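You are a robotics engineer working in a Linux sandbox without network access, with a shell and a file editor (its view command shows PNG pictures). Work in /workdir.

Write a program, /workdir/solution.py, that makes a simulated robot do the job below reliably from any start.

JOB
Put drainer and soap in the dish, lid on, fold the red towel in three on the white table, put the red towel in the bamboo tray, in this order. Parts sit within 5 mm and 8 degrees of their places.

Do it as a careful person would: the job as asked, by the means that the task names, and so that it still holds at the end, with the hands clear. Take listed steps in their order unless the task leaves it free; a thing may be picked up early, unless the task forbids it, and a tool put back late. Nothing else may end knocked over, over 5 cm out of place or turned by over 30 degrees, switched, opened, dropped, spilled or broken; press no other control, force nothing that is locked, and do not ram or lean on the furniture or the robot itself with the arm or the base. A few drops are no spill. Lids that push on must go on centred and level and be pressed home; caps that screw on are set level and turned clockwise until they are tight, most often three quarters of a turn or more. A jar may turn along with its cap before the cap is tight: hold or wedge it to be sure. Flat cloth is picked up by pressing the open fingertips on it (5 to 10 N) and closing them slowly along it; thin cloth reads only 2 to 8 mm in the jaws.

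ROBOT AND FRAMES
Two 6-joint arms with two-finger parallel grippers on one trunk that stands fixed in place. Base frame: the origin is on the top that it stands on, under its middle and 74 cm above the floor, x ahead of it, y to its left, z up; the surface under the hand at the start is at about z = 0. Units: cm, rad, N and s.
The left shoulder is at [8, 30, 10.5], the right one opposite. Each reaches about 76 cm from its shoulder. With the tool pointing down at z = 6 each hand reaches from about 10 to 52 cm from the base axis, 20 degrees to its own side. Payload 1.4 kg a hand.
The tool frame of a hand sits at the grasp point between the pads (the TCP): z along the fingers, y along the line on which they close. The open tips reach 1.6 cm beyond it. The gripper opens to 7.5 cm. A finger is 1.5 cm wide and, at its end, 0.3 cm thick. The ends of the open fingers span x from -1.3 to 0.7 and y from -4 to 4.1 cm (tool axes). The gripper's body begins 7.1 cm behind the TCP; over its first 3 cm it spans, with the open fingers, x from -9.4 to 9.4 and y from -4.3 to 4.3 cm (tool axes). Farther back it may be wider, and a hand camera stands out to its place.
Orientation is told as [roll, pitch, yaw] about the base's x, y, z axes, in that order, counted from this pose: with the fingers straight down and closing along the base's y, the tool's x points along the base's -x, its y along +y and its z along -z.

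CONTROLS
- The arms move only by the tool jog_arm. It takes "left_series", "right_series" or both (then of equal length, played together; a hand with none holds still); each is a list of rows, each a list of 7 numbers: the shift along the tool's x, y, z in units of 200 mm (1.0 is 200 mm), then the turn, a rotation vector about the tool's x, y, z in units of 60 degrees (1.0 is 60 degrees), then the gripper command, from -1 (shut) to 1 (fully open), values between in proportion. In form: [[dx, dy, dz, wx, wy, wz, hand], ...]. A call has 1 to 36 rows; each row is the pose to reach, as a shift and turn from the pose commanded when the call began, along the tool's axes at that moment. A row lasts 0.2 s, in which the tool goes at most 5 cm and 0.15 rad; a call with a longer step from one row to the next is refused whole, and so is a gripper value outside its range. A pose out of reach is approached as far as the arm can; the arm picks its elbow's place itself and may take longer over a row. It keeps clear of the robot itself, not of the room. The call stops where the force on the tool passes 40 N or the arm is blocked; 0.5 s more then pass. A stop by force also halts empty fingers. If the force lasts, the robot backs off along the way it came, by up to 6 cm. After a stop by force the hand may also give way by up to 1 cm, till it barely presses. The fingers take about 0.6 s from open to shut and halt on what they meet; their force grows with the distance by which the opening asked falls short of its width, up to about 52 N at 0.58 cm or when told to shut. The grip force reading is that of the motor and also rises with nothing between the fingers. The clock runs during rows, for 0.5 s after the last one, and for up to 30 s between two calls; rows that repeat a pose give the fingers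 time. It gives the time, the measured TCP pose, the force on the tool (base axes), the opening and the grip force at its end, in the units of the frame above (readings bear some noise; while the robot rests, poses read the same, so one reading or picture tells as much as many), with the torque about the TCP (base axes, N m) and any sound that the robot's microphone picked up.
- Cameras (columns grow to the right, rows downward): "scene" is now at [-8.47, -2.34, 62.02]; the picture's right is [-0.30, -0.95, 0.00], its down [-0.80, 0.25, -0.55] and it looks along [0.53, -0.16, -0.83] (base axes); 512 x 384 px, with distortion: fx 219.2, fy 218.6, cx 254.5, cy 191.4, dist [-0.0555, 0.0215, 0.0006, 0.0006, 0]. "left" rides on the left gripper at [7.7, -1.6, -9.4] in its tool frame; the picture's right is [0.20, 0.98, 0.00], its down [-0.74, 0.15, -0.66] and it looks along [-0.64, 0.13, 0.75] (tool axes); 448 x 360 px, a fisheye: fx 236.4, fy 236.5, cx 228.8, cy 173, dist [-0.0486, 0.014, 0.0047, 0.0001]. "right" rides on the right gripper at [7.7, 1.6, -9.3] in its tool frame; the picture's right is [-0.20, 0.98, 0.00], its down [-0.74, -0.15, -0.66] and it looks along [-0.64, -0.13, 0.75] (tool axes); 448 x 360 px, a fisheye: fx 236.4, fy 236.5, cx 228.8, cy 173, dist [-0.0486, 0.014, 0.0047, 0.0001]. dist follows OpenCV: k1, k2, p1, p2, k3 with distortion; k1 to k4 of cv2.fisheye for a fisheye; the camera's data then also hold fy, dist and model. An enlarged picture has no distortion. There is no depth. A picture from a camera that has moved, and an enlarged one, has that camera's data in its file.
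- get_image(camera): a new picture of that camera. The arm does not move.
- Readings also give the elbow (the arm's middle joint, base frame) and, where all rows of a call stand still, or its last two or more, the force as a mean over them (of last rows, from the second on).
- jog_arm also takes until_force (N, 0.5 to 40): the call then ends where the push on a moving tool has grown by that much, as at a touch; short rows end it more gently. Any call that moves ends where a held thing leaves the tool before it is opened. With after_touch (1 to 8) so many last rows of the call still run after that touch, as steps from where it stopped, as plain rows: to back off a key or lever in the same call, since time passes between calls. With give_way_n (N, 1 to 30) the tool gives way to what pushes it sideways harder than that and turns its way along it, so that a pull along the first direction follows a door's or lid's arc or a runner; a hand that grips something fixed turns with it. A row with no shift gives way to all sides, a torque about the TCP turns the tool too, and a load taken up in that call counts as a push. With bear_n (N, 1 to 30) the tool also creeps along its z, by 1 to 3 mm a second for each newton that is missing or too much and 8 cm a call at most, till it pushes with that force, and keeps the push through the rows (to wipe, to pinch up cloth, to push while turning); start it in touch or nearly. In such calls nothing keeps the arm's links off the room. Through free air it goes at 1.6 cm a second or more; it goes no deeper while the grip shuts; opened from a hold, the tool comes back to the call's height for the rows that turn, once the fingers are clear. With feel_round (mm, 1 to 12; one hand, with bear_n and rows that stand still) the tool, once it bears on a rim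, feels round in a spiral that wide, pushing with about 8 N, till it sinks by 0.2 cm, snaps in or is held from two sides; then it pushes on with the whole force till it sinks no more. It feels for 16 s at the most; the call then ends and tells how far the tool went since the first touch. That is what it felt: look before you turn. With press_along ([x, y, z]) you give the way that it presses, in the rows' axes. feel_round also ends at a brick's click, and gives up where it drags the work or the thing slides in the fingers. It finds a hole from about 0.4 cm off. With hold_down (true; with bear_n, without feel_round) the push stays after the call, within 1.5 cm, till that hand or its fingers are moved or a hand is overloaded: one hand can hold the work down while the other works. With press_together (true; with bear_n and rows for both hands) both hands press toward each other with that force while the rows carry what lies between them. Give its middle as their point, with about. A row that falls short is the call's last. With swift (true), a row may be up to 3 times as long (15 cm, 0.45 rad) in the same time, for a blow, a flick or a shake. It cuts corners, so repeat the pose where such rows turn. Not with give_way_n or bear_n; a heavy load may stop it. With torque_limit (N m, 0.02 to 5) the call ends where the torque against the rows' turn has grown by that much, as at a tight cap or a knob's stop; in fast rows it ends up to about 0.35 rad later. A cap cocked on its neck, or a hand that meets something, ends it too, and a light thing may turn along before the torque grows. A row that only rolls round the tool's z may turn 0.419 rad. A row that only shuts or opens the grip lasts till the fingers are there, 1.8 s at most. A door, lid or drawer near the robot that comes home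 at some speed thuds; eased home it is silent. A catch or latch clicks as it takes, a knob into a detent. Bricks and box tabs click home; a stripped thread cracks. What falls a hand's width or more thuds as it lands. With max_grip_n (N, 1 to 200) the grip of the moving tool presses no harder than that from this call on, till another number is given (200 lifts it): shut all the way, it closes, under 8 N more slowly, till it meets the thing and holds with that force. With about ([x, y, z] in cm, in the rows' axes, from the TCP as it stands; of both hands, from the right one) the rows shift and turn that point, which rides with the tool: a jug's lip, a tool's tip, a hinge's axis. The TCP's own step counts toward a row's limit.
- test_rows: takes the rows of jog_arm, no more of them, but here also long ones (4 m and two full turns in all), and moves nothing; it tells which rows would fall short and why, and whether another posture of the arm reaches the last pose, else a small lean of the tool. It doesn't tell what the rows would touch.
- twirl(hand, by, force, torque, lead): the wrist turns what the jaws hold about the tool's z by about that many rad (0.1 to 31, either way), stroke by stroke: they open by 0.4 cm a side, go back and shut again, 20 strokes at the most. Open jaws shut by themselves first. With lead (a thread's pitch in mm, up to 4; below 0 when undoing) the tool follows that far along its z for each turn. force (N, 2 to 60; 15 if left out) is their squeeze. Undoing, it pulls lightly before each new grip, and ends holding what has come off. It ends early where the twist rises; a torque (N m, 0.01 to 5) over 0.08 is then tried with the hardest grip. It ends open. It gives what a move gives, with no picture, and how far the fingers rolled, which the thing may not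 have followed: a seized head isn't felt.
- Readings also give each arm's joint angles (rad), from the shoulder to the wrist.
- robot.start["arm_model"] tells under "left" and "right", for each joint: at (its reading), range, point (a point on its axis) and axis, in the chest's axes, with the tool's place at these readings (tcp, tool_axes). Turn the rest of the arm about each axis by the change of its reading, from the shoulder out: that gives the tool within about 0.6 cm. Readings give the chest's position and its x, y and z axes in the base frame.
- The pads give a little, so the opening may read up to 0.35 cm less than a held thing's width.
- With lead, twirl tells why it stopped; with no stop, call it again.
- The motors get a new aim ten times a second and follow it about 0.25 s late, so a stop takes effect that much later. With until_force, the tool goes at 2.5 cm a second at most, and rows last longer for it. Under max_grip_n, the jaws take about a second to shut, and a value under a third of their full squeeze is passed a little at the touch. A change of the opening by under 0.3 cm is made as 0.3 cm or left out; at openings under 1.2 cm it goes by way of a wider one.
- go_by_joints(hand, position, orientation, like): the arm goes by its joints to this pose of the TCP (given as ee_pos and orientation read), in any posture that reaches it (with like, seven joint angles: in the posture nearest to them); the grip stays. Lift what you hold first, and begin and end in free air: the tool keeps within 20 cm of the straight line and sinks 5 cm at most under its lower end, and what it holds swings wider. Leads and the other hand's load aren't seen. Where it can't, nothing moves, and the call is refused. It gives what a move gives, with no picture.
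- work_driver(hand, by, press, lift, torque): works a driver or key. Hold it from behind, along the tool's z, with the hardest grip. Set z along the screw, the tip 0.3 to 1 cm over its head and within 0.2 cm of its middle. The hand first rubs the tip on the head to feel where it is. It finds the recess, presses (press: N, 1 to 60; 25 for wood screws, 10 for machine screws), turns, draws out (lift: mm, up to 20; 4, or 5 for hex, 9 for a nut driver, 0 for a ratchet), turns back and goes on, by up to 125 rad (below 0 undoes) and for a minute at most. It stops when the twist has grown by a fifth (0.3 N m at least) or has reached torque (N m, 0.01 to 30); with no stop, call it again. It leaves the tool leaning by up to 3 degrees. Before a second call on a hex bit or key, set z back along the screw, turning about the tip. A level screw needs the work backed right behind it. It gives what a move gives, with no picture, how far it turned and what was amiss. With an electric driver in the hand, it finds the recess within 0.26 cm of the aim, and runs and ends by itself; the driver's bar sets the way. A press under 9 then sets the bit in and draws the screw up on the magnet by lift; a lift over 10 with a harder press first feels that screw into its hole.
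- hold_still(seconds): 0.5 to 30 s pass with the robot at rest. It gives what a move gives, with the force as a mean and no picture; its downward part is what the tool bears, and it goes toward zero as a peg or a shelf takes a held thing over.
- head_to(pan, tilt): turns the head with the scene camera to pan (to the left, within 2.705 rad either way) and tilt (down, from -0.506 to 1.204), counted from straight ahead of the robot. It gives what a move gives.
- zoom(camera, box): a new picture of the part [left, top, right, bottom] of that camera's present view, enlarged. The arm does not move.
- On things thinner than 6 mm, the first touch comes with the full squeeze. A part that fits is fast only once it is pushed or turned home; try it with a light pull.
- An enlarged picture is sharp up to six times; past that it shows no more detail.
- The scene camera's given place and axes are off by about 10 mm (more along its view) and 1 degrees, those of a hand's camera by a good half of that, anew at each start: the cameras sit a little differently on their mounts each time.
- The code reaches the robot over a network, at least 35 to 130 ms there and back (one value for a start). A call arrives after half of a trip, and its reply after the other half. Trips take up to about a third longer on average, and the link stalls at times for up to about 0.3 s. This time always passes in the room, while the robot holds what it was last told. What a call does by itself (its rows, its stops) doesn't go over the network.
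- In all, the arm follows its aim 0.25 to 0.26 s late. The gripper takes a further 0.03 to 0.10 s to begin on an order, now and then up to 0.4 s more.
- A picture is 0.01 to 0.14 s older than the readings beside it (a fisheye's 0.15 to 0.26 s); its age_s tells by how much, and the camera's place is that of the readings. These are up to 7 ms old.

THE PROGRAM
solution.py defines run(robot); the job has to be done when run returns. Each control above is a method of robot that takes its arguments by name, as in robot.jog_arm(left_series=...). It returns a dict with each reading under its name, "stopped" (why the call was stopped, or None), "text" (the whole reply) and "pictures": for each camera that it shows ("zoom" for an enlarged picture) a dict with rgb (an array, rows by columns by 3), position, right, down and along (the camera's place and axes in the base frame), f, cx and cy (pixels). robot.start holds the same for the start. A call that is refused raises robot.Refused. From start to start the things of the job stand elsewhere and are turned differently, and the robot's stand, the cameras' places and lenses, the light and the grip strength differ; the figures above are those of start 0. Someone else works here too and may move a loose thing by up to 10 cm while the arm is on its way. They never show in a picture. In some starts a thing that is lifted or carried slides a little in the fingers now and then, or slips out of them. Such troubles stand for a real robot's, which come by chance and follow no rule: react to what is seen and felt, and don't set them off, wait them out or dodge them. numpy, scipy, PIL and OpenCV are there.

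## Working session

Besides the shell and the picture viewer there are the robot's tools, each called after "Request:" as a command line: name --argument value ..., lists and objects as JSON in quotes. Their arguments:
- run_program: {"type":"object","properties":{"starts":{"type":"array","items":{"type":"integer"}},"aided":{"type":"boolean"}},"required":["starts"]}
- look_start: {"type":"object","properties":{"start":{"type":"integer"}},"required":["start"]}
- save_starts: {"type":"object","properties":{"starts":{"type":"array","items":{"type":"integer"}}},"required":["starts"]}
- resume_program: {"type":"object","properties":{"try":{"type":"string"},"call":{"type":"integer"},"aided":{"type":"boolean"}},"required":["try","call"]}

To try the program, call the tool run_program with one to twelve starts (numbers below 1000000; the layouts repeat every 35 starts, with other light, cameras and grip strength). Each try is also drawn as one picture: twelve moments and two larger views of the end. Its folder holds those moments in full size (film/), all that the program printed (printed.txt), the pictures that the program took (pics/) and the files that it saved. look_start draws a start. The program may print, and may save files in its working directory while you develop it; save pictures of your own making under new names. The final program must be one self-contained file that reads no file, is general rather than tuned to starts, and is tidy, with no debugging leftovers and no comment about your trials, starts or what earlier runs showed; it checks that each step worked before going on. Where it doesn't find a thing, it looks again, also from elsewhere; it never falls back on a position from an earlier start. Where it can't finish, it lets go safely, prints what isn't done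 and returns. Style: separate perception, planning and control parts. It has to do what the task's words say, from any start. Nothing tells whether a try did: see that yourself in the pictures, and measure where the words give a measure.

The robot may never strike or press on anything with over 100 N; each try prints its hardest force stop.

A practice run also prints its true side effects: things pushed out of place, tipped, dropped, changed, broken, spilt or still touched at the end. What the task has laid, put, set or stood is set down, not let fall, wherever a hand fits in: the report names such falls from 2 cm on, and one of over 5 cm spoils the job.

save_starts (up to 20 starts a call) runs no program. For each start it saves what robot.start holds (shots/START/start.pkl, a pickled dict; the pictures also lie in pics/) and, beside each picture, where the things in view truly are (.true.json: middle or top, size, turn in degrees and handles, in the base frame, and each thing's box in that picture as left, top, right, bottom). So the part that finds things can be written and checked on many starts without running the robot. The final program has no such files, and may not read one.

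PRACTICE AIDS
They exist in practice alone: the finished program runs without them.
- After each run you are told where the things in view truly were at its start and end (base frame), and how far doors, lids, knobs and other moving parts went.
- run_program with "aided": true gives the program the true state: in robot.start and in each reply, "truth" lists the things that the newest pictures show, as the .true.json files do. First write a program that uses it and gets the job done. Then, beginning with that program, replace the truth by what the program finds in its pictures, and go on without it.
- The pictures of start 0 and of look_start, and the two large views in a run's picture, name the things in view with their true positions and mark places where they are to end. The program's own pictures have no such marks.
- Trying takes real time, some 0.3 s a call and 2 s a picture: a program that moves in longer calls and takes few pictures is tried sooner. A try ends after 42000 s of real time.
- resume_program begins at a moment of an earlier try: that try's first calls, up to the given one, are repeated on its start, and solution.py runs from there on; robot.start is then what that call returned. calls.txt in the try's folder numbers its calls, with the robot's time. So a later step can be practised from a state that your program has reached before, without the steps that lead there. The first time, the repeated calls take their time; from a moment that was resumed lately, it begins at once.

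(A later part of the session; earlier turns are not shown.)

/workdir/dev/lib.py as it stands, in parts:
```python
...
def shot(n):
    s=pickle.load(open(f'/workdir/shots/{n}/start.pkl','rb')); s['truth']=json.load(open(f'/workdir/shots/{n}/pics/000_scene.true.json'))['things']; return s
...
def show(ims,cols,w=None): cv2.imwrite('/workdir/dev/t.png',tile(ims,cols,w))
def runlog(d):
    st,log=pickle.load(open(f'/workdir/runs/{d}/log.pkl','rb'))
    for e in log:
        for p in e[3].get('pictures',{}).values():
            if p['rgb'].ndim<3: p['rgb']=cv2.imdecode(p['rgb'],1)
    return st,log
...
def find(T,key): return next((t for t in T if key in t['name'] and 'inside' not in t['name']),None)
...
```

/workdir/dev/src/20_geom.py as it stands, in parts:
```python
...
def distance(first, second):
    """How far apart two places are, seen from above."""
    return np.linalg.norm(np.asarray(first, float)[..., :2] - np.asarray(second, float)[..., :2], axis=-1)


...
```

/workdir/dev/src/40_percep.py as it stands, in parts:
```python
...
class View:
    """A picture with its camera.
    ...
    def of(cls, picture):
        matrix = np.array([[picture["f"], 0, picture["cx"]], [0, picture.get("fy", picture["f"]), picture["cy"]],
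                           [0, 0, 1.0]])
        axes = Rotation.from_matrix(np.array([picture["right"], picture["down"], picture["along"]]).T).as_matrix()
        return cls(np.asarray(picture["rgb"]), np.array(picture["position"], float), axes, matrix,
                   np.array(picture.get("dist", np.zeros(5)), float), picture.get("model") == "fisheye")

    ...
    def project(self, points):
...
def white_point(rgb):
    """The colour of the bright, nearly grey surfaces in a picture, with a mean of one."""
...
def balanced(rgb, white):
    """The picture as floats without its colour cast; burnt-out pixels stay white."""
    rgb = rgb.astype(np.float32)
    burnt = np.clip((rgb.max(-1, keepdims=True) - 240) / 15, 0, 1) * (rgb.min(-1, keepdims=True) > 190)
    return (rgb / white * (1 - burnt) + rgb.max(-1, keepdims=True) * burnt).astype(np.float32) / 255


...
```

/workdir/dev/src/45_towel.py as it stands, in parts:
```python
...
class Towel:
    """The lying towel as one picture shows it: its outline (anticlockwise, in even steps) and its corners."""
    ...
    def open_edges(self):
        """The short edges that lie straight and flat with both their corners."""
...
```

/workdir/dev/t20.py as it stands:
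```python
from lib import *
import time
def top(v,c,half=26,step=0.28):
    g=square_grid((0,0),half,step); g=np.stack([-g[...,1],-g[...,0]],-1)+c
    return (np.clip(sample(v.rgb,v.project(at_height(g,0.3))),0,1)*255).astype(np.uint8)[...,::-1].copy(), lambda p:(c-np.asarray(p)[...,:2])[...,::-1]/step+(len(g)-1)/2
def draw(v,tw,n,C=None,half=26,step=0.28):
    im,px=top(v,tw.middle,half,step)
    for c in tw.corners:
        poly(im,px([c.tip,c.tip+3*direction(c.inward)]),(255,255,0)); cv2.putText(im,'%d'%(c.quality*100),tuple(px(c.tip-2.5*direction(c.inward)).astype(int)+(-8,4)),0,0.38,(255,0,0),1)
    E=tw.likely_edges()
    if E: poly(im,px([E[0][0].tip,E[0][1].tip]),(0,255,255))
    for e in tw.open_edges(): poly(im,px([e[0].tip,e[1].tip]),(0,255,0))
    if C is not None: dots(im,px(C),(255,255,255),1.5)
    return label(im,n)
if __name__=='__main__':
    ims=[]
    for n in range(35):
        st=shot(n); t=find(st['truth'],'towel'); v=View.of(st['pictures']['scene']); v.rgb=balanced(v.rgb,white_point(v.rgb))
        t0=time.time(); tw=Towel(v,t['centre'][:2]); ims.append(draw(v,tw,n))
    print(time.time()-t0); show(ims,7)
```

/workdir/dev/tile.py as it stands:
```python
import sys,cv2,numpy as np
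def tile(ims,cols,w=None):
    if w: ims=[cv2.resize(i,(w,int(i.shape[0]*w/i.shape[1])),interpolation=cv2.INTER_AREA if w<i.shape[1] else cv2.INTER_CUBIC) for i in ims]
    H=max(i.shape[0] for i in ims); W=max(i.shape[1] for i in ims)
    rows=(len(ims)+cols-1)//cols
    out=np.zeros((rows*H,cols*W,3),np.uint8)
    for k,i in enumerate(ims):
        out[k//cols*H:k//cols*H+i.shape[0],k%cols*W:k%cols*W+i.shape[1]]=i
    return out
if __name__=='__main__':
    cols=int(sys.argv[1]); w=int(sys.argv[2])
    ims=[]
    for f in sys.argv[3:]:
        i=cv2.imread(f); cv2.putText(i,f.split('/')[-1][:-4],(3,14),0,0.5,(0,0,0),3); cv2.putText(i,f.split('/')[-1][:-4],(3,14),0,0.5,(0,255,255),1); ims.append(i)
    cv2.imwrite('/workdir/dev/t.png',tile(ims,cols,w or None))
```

View /workdir/dev/t.png

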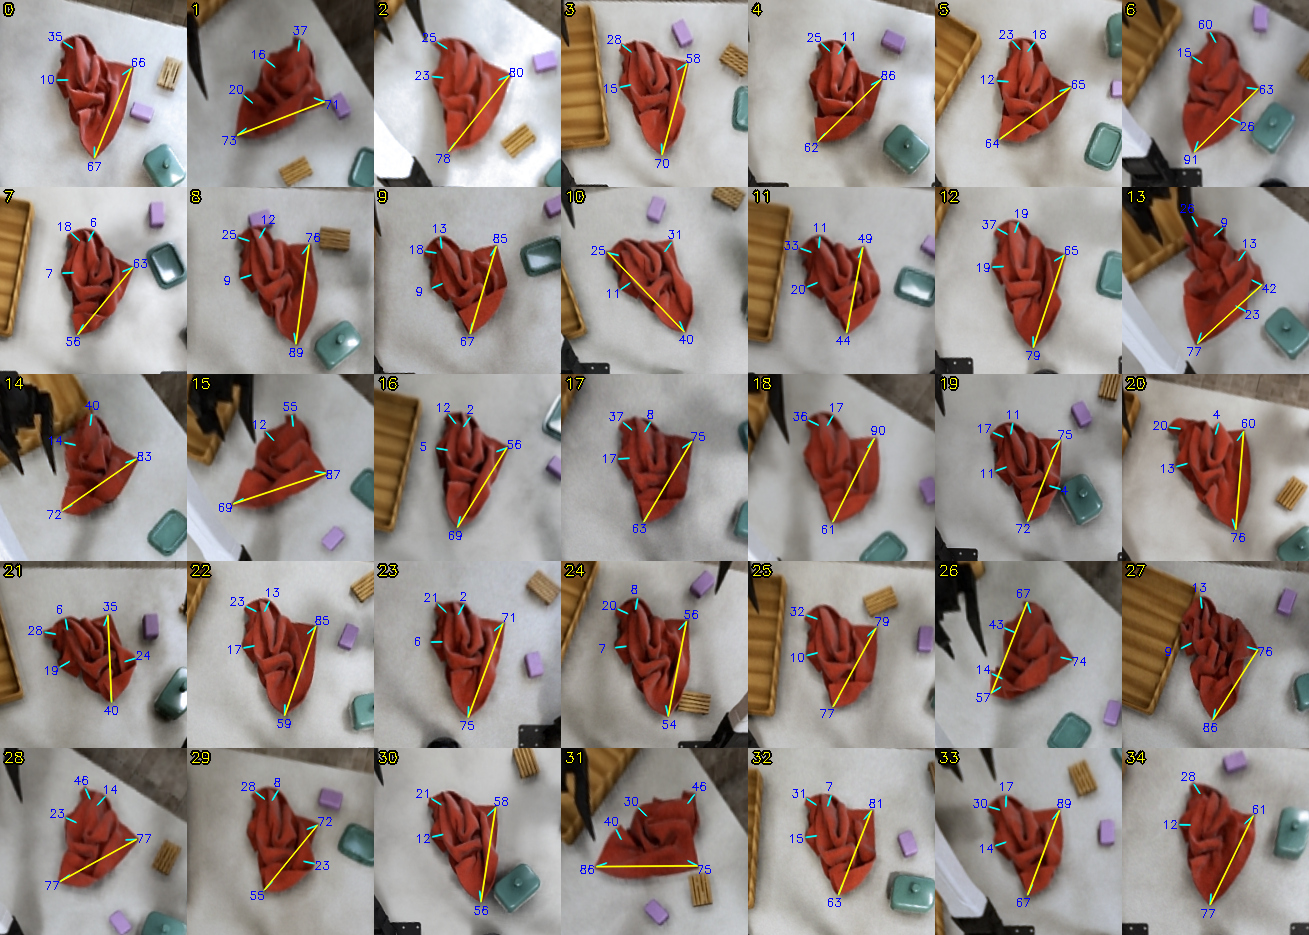

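```bash
cd /workdir/dev && cat > t21.py <<'EOF'
from t20 import *
ims=[]
def V(p,white=None):
    v=View.of(p); v.rgb=balanced(v.rgb,white if white is not None else white_point(v.rgb)); return v
for n in range(12):
    st,log=runlog(f'008_start{n}'); t=find(shot(n)['truth'],'towel'); w=white_point(st['pictures']['scene']['rgb']); c=np.array(t['centre'])
    Z=[V(e[-1]['pictures']['zoom'],w) for e in log if 'zoom' in e[-1].get('pictures',{})]
    v=min(Z,key=lambda v:np.linalg.norm(v.project(c)-np.array(v.rgb.shape[1::-1])/2)); tw=Towel(v,c[:2]); ims.append(draw(v,tw,n))
for d in sorted(glob.glob('../runs/01[67]_*')):
    try: st,log=runlog(d.split('/')[-1])
    except Exception as e: continue
    w=white_point(st['pictures']['scene']['rgb'])
    for tag in ('flat0',) + (('fold',) if '017' in d and d[-2:] in('92','32','72','37','22') else ()):
      for f in glob.glob(d+f'/*_{tag}.png'):
        k=int(f.split('/')[-1][:3]); r=log[k-1][-1]; v=V(r['pictures']['zoom'],w); t=find(r['truth'],'towel'); tw=Towel(v,t['centre'][:2]); 
        E=tw.open_edges(); print(d[-12:],tag,[(round(distance(a.tip,b.tip),1),round(a.quality,2),round(b.quality,2)) for a,b in E],np.array(tw.box()[2:]),round(tw.area))
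        if len(ims)<20 or not E or tag=='fold': ims.append(draw(v,tw,d[-3:]))
show(ims[:35],7)
EOF
sed -i "s/for p in e\[3\].get/for p in e[-1].get/" lib.py; python3 t21.py
```

```text
Traceback (most recent call last):
  File "/workdir/dev/t21.py", line 8, in <module>
    v=min(Z,key=lambda v:np.linalg.norm(v.project(c)-np.array(v.rgb.shape[1::-1])/2)); tw=Towel(v,c[:2]); ims.append(draw(v,tw,n))
ValueError: min() iterable argument is empty
```

View /workdir/dev/t.png

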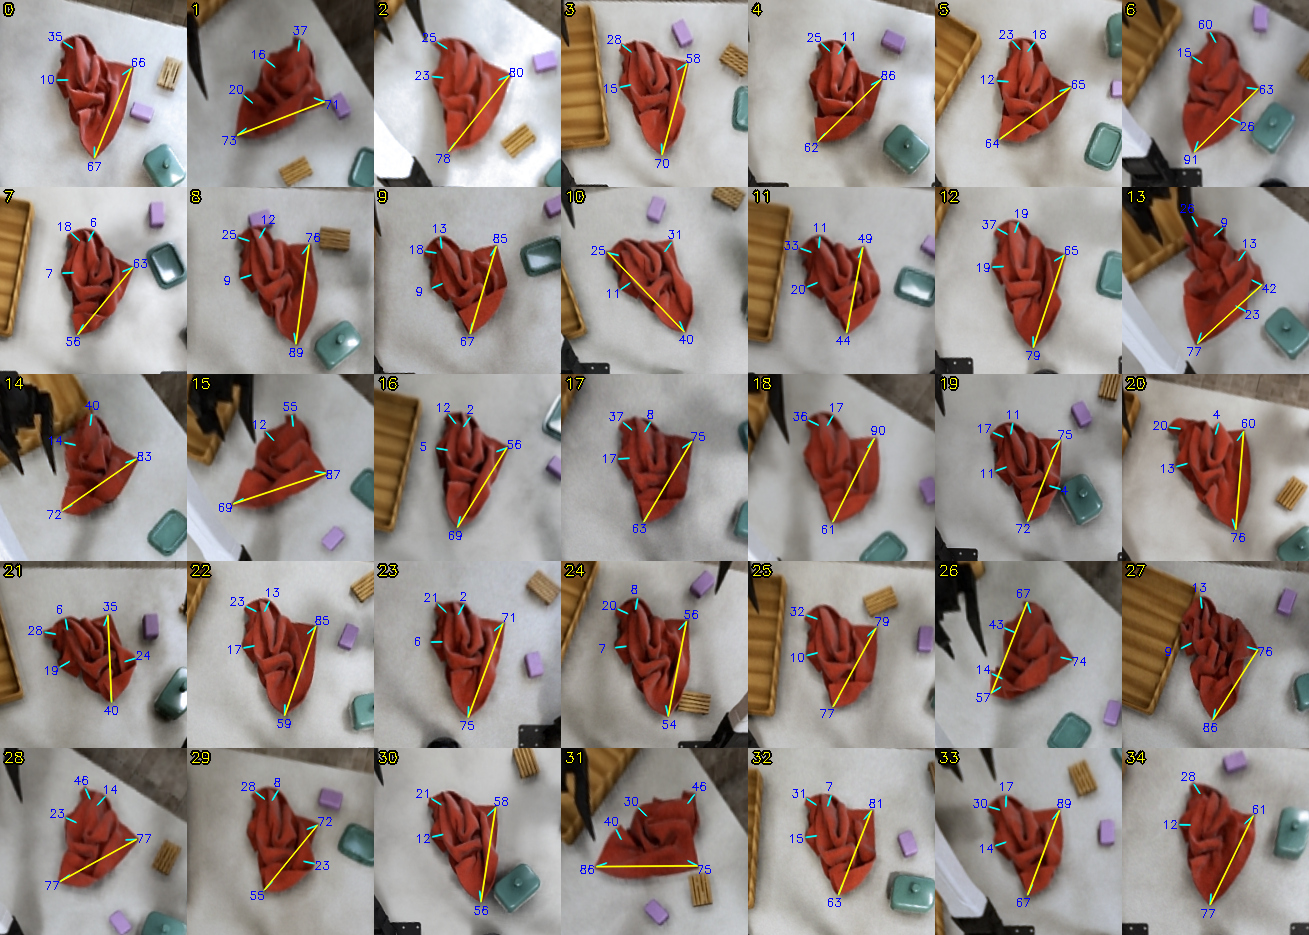

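```bash
cd /workdir/dev && sed -i 's/^for n in range(12):/for n in range(0):/' t21.py && python3 t21.py | sed 's/np.float64//g'
```

```text
016_start127 flat0 [((27.6), (0.92), (0.84))] [34.13 28.03] 894
016_start162 flat0 [((29.0), (0.86), (0.9))] [34.74 29.48] 960
016_start197 flat0 [((29.0), (0.89), (0.94))] [33.85 29.44] 925
/016_start22 flat0 [((28.7), (0.97), (0.94))] [34.23 29.26] 945
016_start232 flat0 [((29.0), (0.96), (0.91))] [34.42 29.25] 941
016_start267 flat0 [((28.7), (0.94), (0.88))] [34.56 29.28] 939
016_start302 flat0 [((29.2), (0.96), (0.94))] [35.   30.08] 977
016_start337 flat0 [((28.8), (0.96), (0.93)), ((31.1), (0.93), (0.47))] [34.43 29.5 ] 947
016_start372 flat0 [((30.9), (0.91), (0.9))] [37.05 31.25] 1080
016_start407 flat0 [] [35.4  29.38] 904
/016_start57 flat0 [((29.7), (0.97), (0.93))] [37.17 30.23] 1039
/016_start92 flat0 [] [35.37 29.88] 922
017_start127 flat0 [((27.5), (0.9), (0.91))] [33.27 27.95] 872
017_start162 flat0 [((29.1), (0.95), (0.91))] [34.39 29.39] 941
017_start197 flat0 [] [34.08 29.23] 884
/017_start22 flat0 [((28.7), (0.95), (0.91))] [33.14 29.3 ] 901
/017_start22 fold [] [29.95 17.45] 502
017_start232 flat0 [((29.0), (0.93), (0.94))] [35.5  29.28] 956
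017_start232 fold [((29.6), (0.56), (0.62))] [30.9  17.34] 510
017_start267 flat0 [((28.7), (0.95), (0.92))] [34.13 29.28] 930
017_start302 flat0 [((29.3), (0.95), (0.94))] [35.24 30.03] 1005
017_start337 flat0 [((28.7), (0.91), (0.96)), ((32.1), (0.96), (0.48))] [34.1  29.54] 926
017_start337 fold [((29.2), (0.84), (0.51))] [30.63 17.48] 503
017_start372 flat0 [((30.9), (0.87), (0.91))] [36.02 31.26] 1052
017_start372 fold [((31.2), (0.73), (0.62))] [32.25 18.5 ] 572
017_start407 flat0 [((29.2), (0.94), (0.93))] [35.96 29.67] 990
/017_start57 flat0 [((29.6), (0.94), (0.91))] [36.29 30.27] 1013
/017_start92 flat0 [((29.8), (0.94), (0.94)), ((30.7), (0.94), (0.5))] [34.39 29.96] 945
/017_start92 fold [((29.7), (0.66), (0.77))] [31.62 18.94] 564
```

```bash
cd /workdir/runs && for s in 92 232 372; do grep -E " (flat0|bottom|z0|fold|end|spacing|pressed|hang1|khang|carry grip) " 017_start$s/out.txt | cut -c1-190; done
```

```text
7 8s/27 right pressed [-0.41,-0.0,0.4] [6.20,3.40,12.60]
8 8s/29 left pressed [-0.34,0.29,0.51] [0.50,-3.20,16.10]
22 36s/284 flat0 [[48.40,-14.10,0.30],[51.70,15.30,0.30],[21.30,11.80,2.20],[23.40,-7.10,1.50]] 0.67 5.00
28 43s/305 left pressed [-0.5,-0.06,0.3] [7.50,-0.90,8.30]
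29 43s/307 right pressed [-0.44,0.04,0.18] [9.10,4.90,8.50]
33 47s/339 spacing 25.95
35 54s/401 hang1 [[23.90,-10.70,45.20],[25.10,17.70,44.80],[26.30,17.60,0.60],[25.50,-11.60,1.10]] 0.08 46.00
37 58s/436 z0 [[39.00,-11.00,36.50],[40.70,17.70,34.90],[28.30,16.30,0.30],[28.60,-12.70,0.30]] 0.33 36.90
37 58s/436 bottom [28.45,1.8] 0.01
47 77s/559 fold [[43.70,-11.80,0.40],[44.00,16.20,0.30],[28.60,16.30,0.30],[28.60,-12.70,0.30]] 0.37 3.10
52 85s/619 carry grip 1.26 1.12 41.40
55 93s/701 khang [[64.40,38.10,7.40],[58.70,41.00,31.20],[59.30,37.40,24.40],[57.70,26.90,1.30]] 0.10 33.90
63 107s/803 end [[64.10,39.50,1.90],[37.40,50.90,0.90],[35.30,38.40,0.90],[59.00,26.50,0.90]] 0.33 4.90
7 8s/26 right pressed [-0.12,0.17,0.36] [7.20,4.00,11.40]
8 8s/28 left pressed [-0.32,0.34,0.49] [1.20,-3.50,18.50]
22 36s/288 flat0 [[50.20,-15.40,0.30],[53.50,14.20,0.30],[19.60,14.20,2.40],[22.90,-7.90,1.90]] 0.71 4.80
28 43s/309 left pressed [-0.36,0.03,0.4] [-0.50,1.90,6.60]
29 43s/311 right pressed [-0.39,-0.2,0.19] [11.00,5.20,7.70]
33 46s/338 spacing 26.33
35 53s/401 hang1 [[23.50,-10.50,45.50],[24.90,17.60,44.30],[21.70,15.80,0.30],[25.00,-13.00,1.60]] 0.10 45.90
37 56s/429 z0 [[39.10,-10.90,36.60],[40.30,17.90,35.30],[23.30,16.50,0.30],[24.70,-13.00,0.30]] 0.39 37.00
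37 56s/429 bottom [24.0,1.75] 0.05
47 76s/554 fold [[39.50,-11.10,3.00],[38.20,17.40,2.00],[23.40,16.50,0.30],[24.70,-13.00,0.30]] 0.37 3.90
52 83s/606 carry grip 0.56 0.45 51.50
55 91s/686 khang [[60.00,30.50,4.80],[58.60,39.20,28.40],[51.20,34.90,9.90],[55.10,25.10,0.90]] 0.11 33.90
63 106s/772 end [[58.60,30.40,2.20],[43.60,48.20,1.70],[50.60,39.50,0.90],[55.20,25.10,0.90]] 0.30 7.30
7 8s/27 right pressed [-0.38,-0.11,0.4] [5.90,3.80,11.90]
8 8s/29 left pressed [-0.31,0.27,0.52] [1.10,-4.40,17.10]
22 37s/312 flat0 [[50.00,-14.20,0.30],[52.70,15.50,0.30],[21.60,11.70,1.60],[23.00,-8.00,1.60]] 0.69 5.00
28 44s/333 left pressed [-0.4,0.07,0.39] [11.60,0.10,7.60]
29 44s/334 right pressed [-0.27,-0.07,0.19] [4.90,3.70,7.80]
33 47s/363 spacing 26.26
35 54s/422 hang1 [[23.50,-10.70,45.50],[24.80,17.70,44.50],[24.60,15.10,0.70],[25.20,-12.60,1.40]] 0.09 45.90
37 58s/450 z0 [[39.30,-11.00,36.50],[40.30,17.80,35.00],[23.20,15.90,0.30],[23.70,-13.30,0.30]] 0.40 36.90
37 58s/450 bottom [23.45,1.3] 0.02
47 77s/573 fold [[38.10,-12.70,2.70],[37.50,16.30,1.80],[23.40,16.00,0.30],[23.70,-13.30,0.30]] 0.36 3.40
52 86s/644 carry grip 1.05 0.78 36.20
55 94s/736 khang [[65.00,39.40,5.80],[58.80,38.50,29.30],[55.30,32.90,26.60],[56.70,28.10,0.90]] 0.07 32.00
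63 108s/840 end [[64.10,41.70,0.90],[36.50,50.70,1.00],[33.30,41.80,1.00],[57.00,28.80,0.90]] 0.33 5.50
```

```bash
cd /workdir/runs && for s in 22 162 302 127 267; do grep -E " (hang1|z0|fold) " 017_start$s/out.txt | cut -c1-190; done; grep -h "shut" 017_start{92,232,372}/out.txt | cut -c1-60;  python3 -c "
import json;print([t for t in json.load(open('/workdir/shots/0/pics/000_scene.true.json'))['things'] if 'towel' in t['name']])"; python3 ../dev/tile.py 6 225 $(for s in 92 232 372; do ls 017_start$s/*{p1a_right,p1b_right,d1_right,o1_right,u1_right,ka_left}.png; done) && echo ok
```

```text
35 51s/433 hang1 [[25.10,-10.30,44.50],[26.90,16.30,43.30],[27.30,15.40,0.30],[23.80,-13.50,1.80]] 0.10 44.50
37 55s/468 z0 [[41.10,-11.00,35.30],[42.50,17.20,33.50],[26.00,16.60,0.30],[24.50,-12.80,0.30]] 0.37 35.30
49 76s/657 fold [[37.50,-12.70,1.50],[38.70,14.80,1.60],[25.50,16.50,0.30],[24.40,-12.80,0.30]] 0.37 3.40
35 57s/450 hang1 [[25.50,-10.60,44.20],[27.40,16.20,42.30],[28.30,15.40,0.30],[23.70,-13.70,2.10]] 0.10 44.50
37 61s/479 z0 [[41.30,-11.30,34.90],[42.40,17.10,31.90],[27.30,16.90,0.30],[25.50,-12.80,0.30]] 0.35 35.00
49 81s/646 fold [[34.80,-13.00,1.40],[40.70,15.30,1.50],[28.70,17.20,0.30],[24.40,-12.40,0.30]] 0.36 3.30
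35 55s/448 hang1 [[25.30,-10.50,44.80],[27.30,16.50,42.90],[25.40,16.20,0.30],[22.60,-12.90,1.80]] 0.10 44.80
37 58s/482 z0 [[41.30,-11.30,35.30],[42.70,17.30,32.80],[24.80,16.40,0.30],[23.90,-12.90,0.30]] 0.39 35.50
49 79s/677 fold [[37.00,-12.70,1.60],[38.40,16.00,1.70],[25.90,16.80,0.30],[23.50,-12.70,0.30]] 0.37 3.00
35 54s/435 hang1 [[23.50,-10.20,45.00],[24.40,17.30,44.20],[25.50,18.80,1.60],[25.40,-10.10,0.90]] 0.10 45.30
37 58s/465 z0 [[39.20,-10.60,35.70],[40.00,17.40,34.60],[27.60,18.10,0.30],[27.40,-11.00,0.30]] 0.35 36.10
47 77s/597 fold [[42.00,-10.30,2.00],[42.70,17.80,1.00],[27.70,18.10,0.30],[27.50,-11.00,0.30]] 0.37 3.30
10 16s/104 right shut 0.71 lift 0.44 51.10
11 16s/105 left shut 0.65 lift 0.27 50.70
31 47s/335 left shut 0.41 lift 0.41 51.40
32 47s/337 right shut 0.41 lift 0.41 51.00
10 16s/112 right shut 0.70 lift 0.45 50.40
11 16s/113 left shut 0.53 lift 0.28 51.00
31 46s/335 left shut 0.42 lift 0.42 47.40
32 46s/337 right shut 0.42 lift 0.42 51.30
10 16s/112 right shut 0.75 lift 0.42 50.80
11 16s/114 left shut 0.33 lift 0.30 51.10
31 47s/359 left shut 0.36 lift 0.36 51.20
32 47s/361 right shut 0.45 lift 0.42 31.50
[{'name': 'red towel', 'centre': [43.0, 4.0, 1.8], 'corners': [[26.3, 5.7, 1.8], [22.4, 2.6, 0.5], [48.8, -9.4, 0.3], [56.0, 10.4, 0.3]], 'top_z': 5.8, 'own_corners': [[56.0, 10.4, 0.3], [40.1, 10.7, 0.3], [22.4, 2.6, 0.5], [48.8, -9.4, 0.3]], 'lies_open': 0.33, 'box': [168, 152, 227, 229]}]
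ok
```

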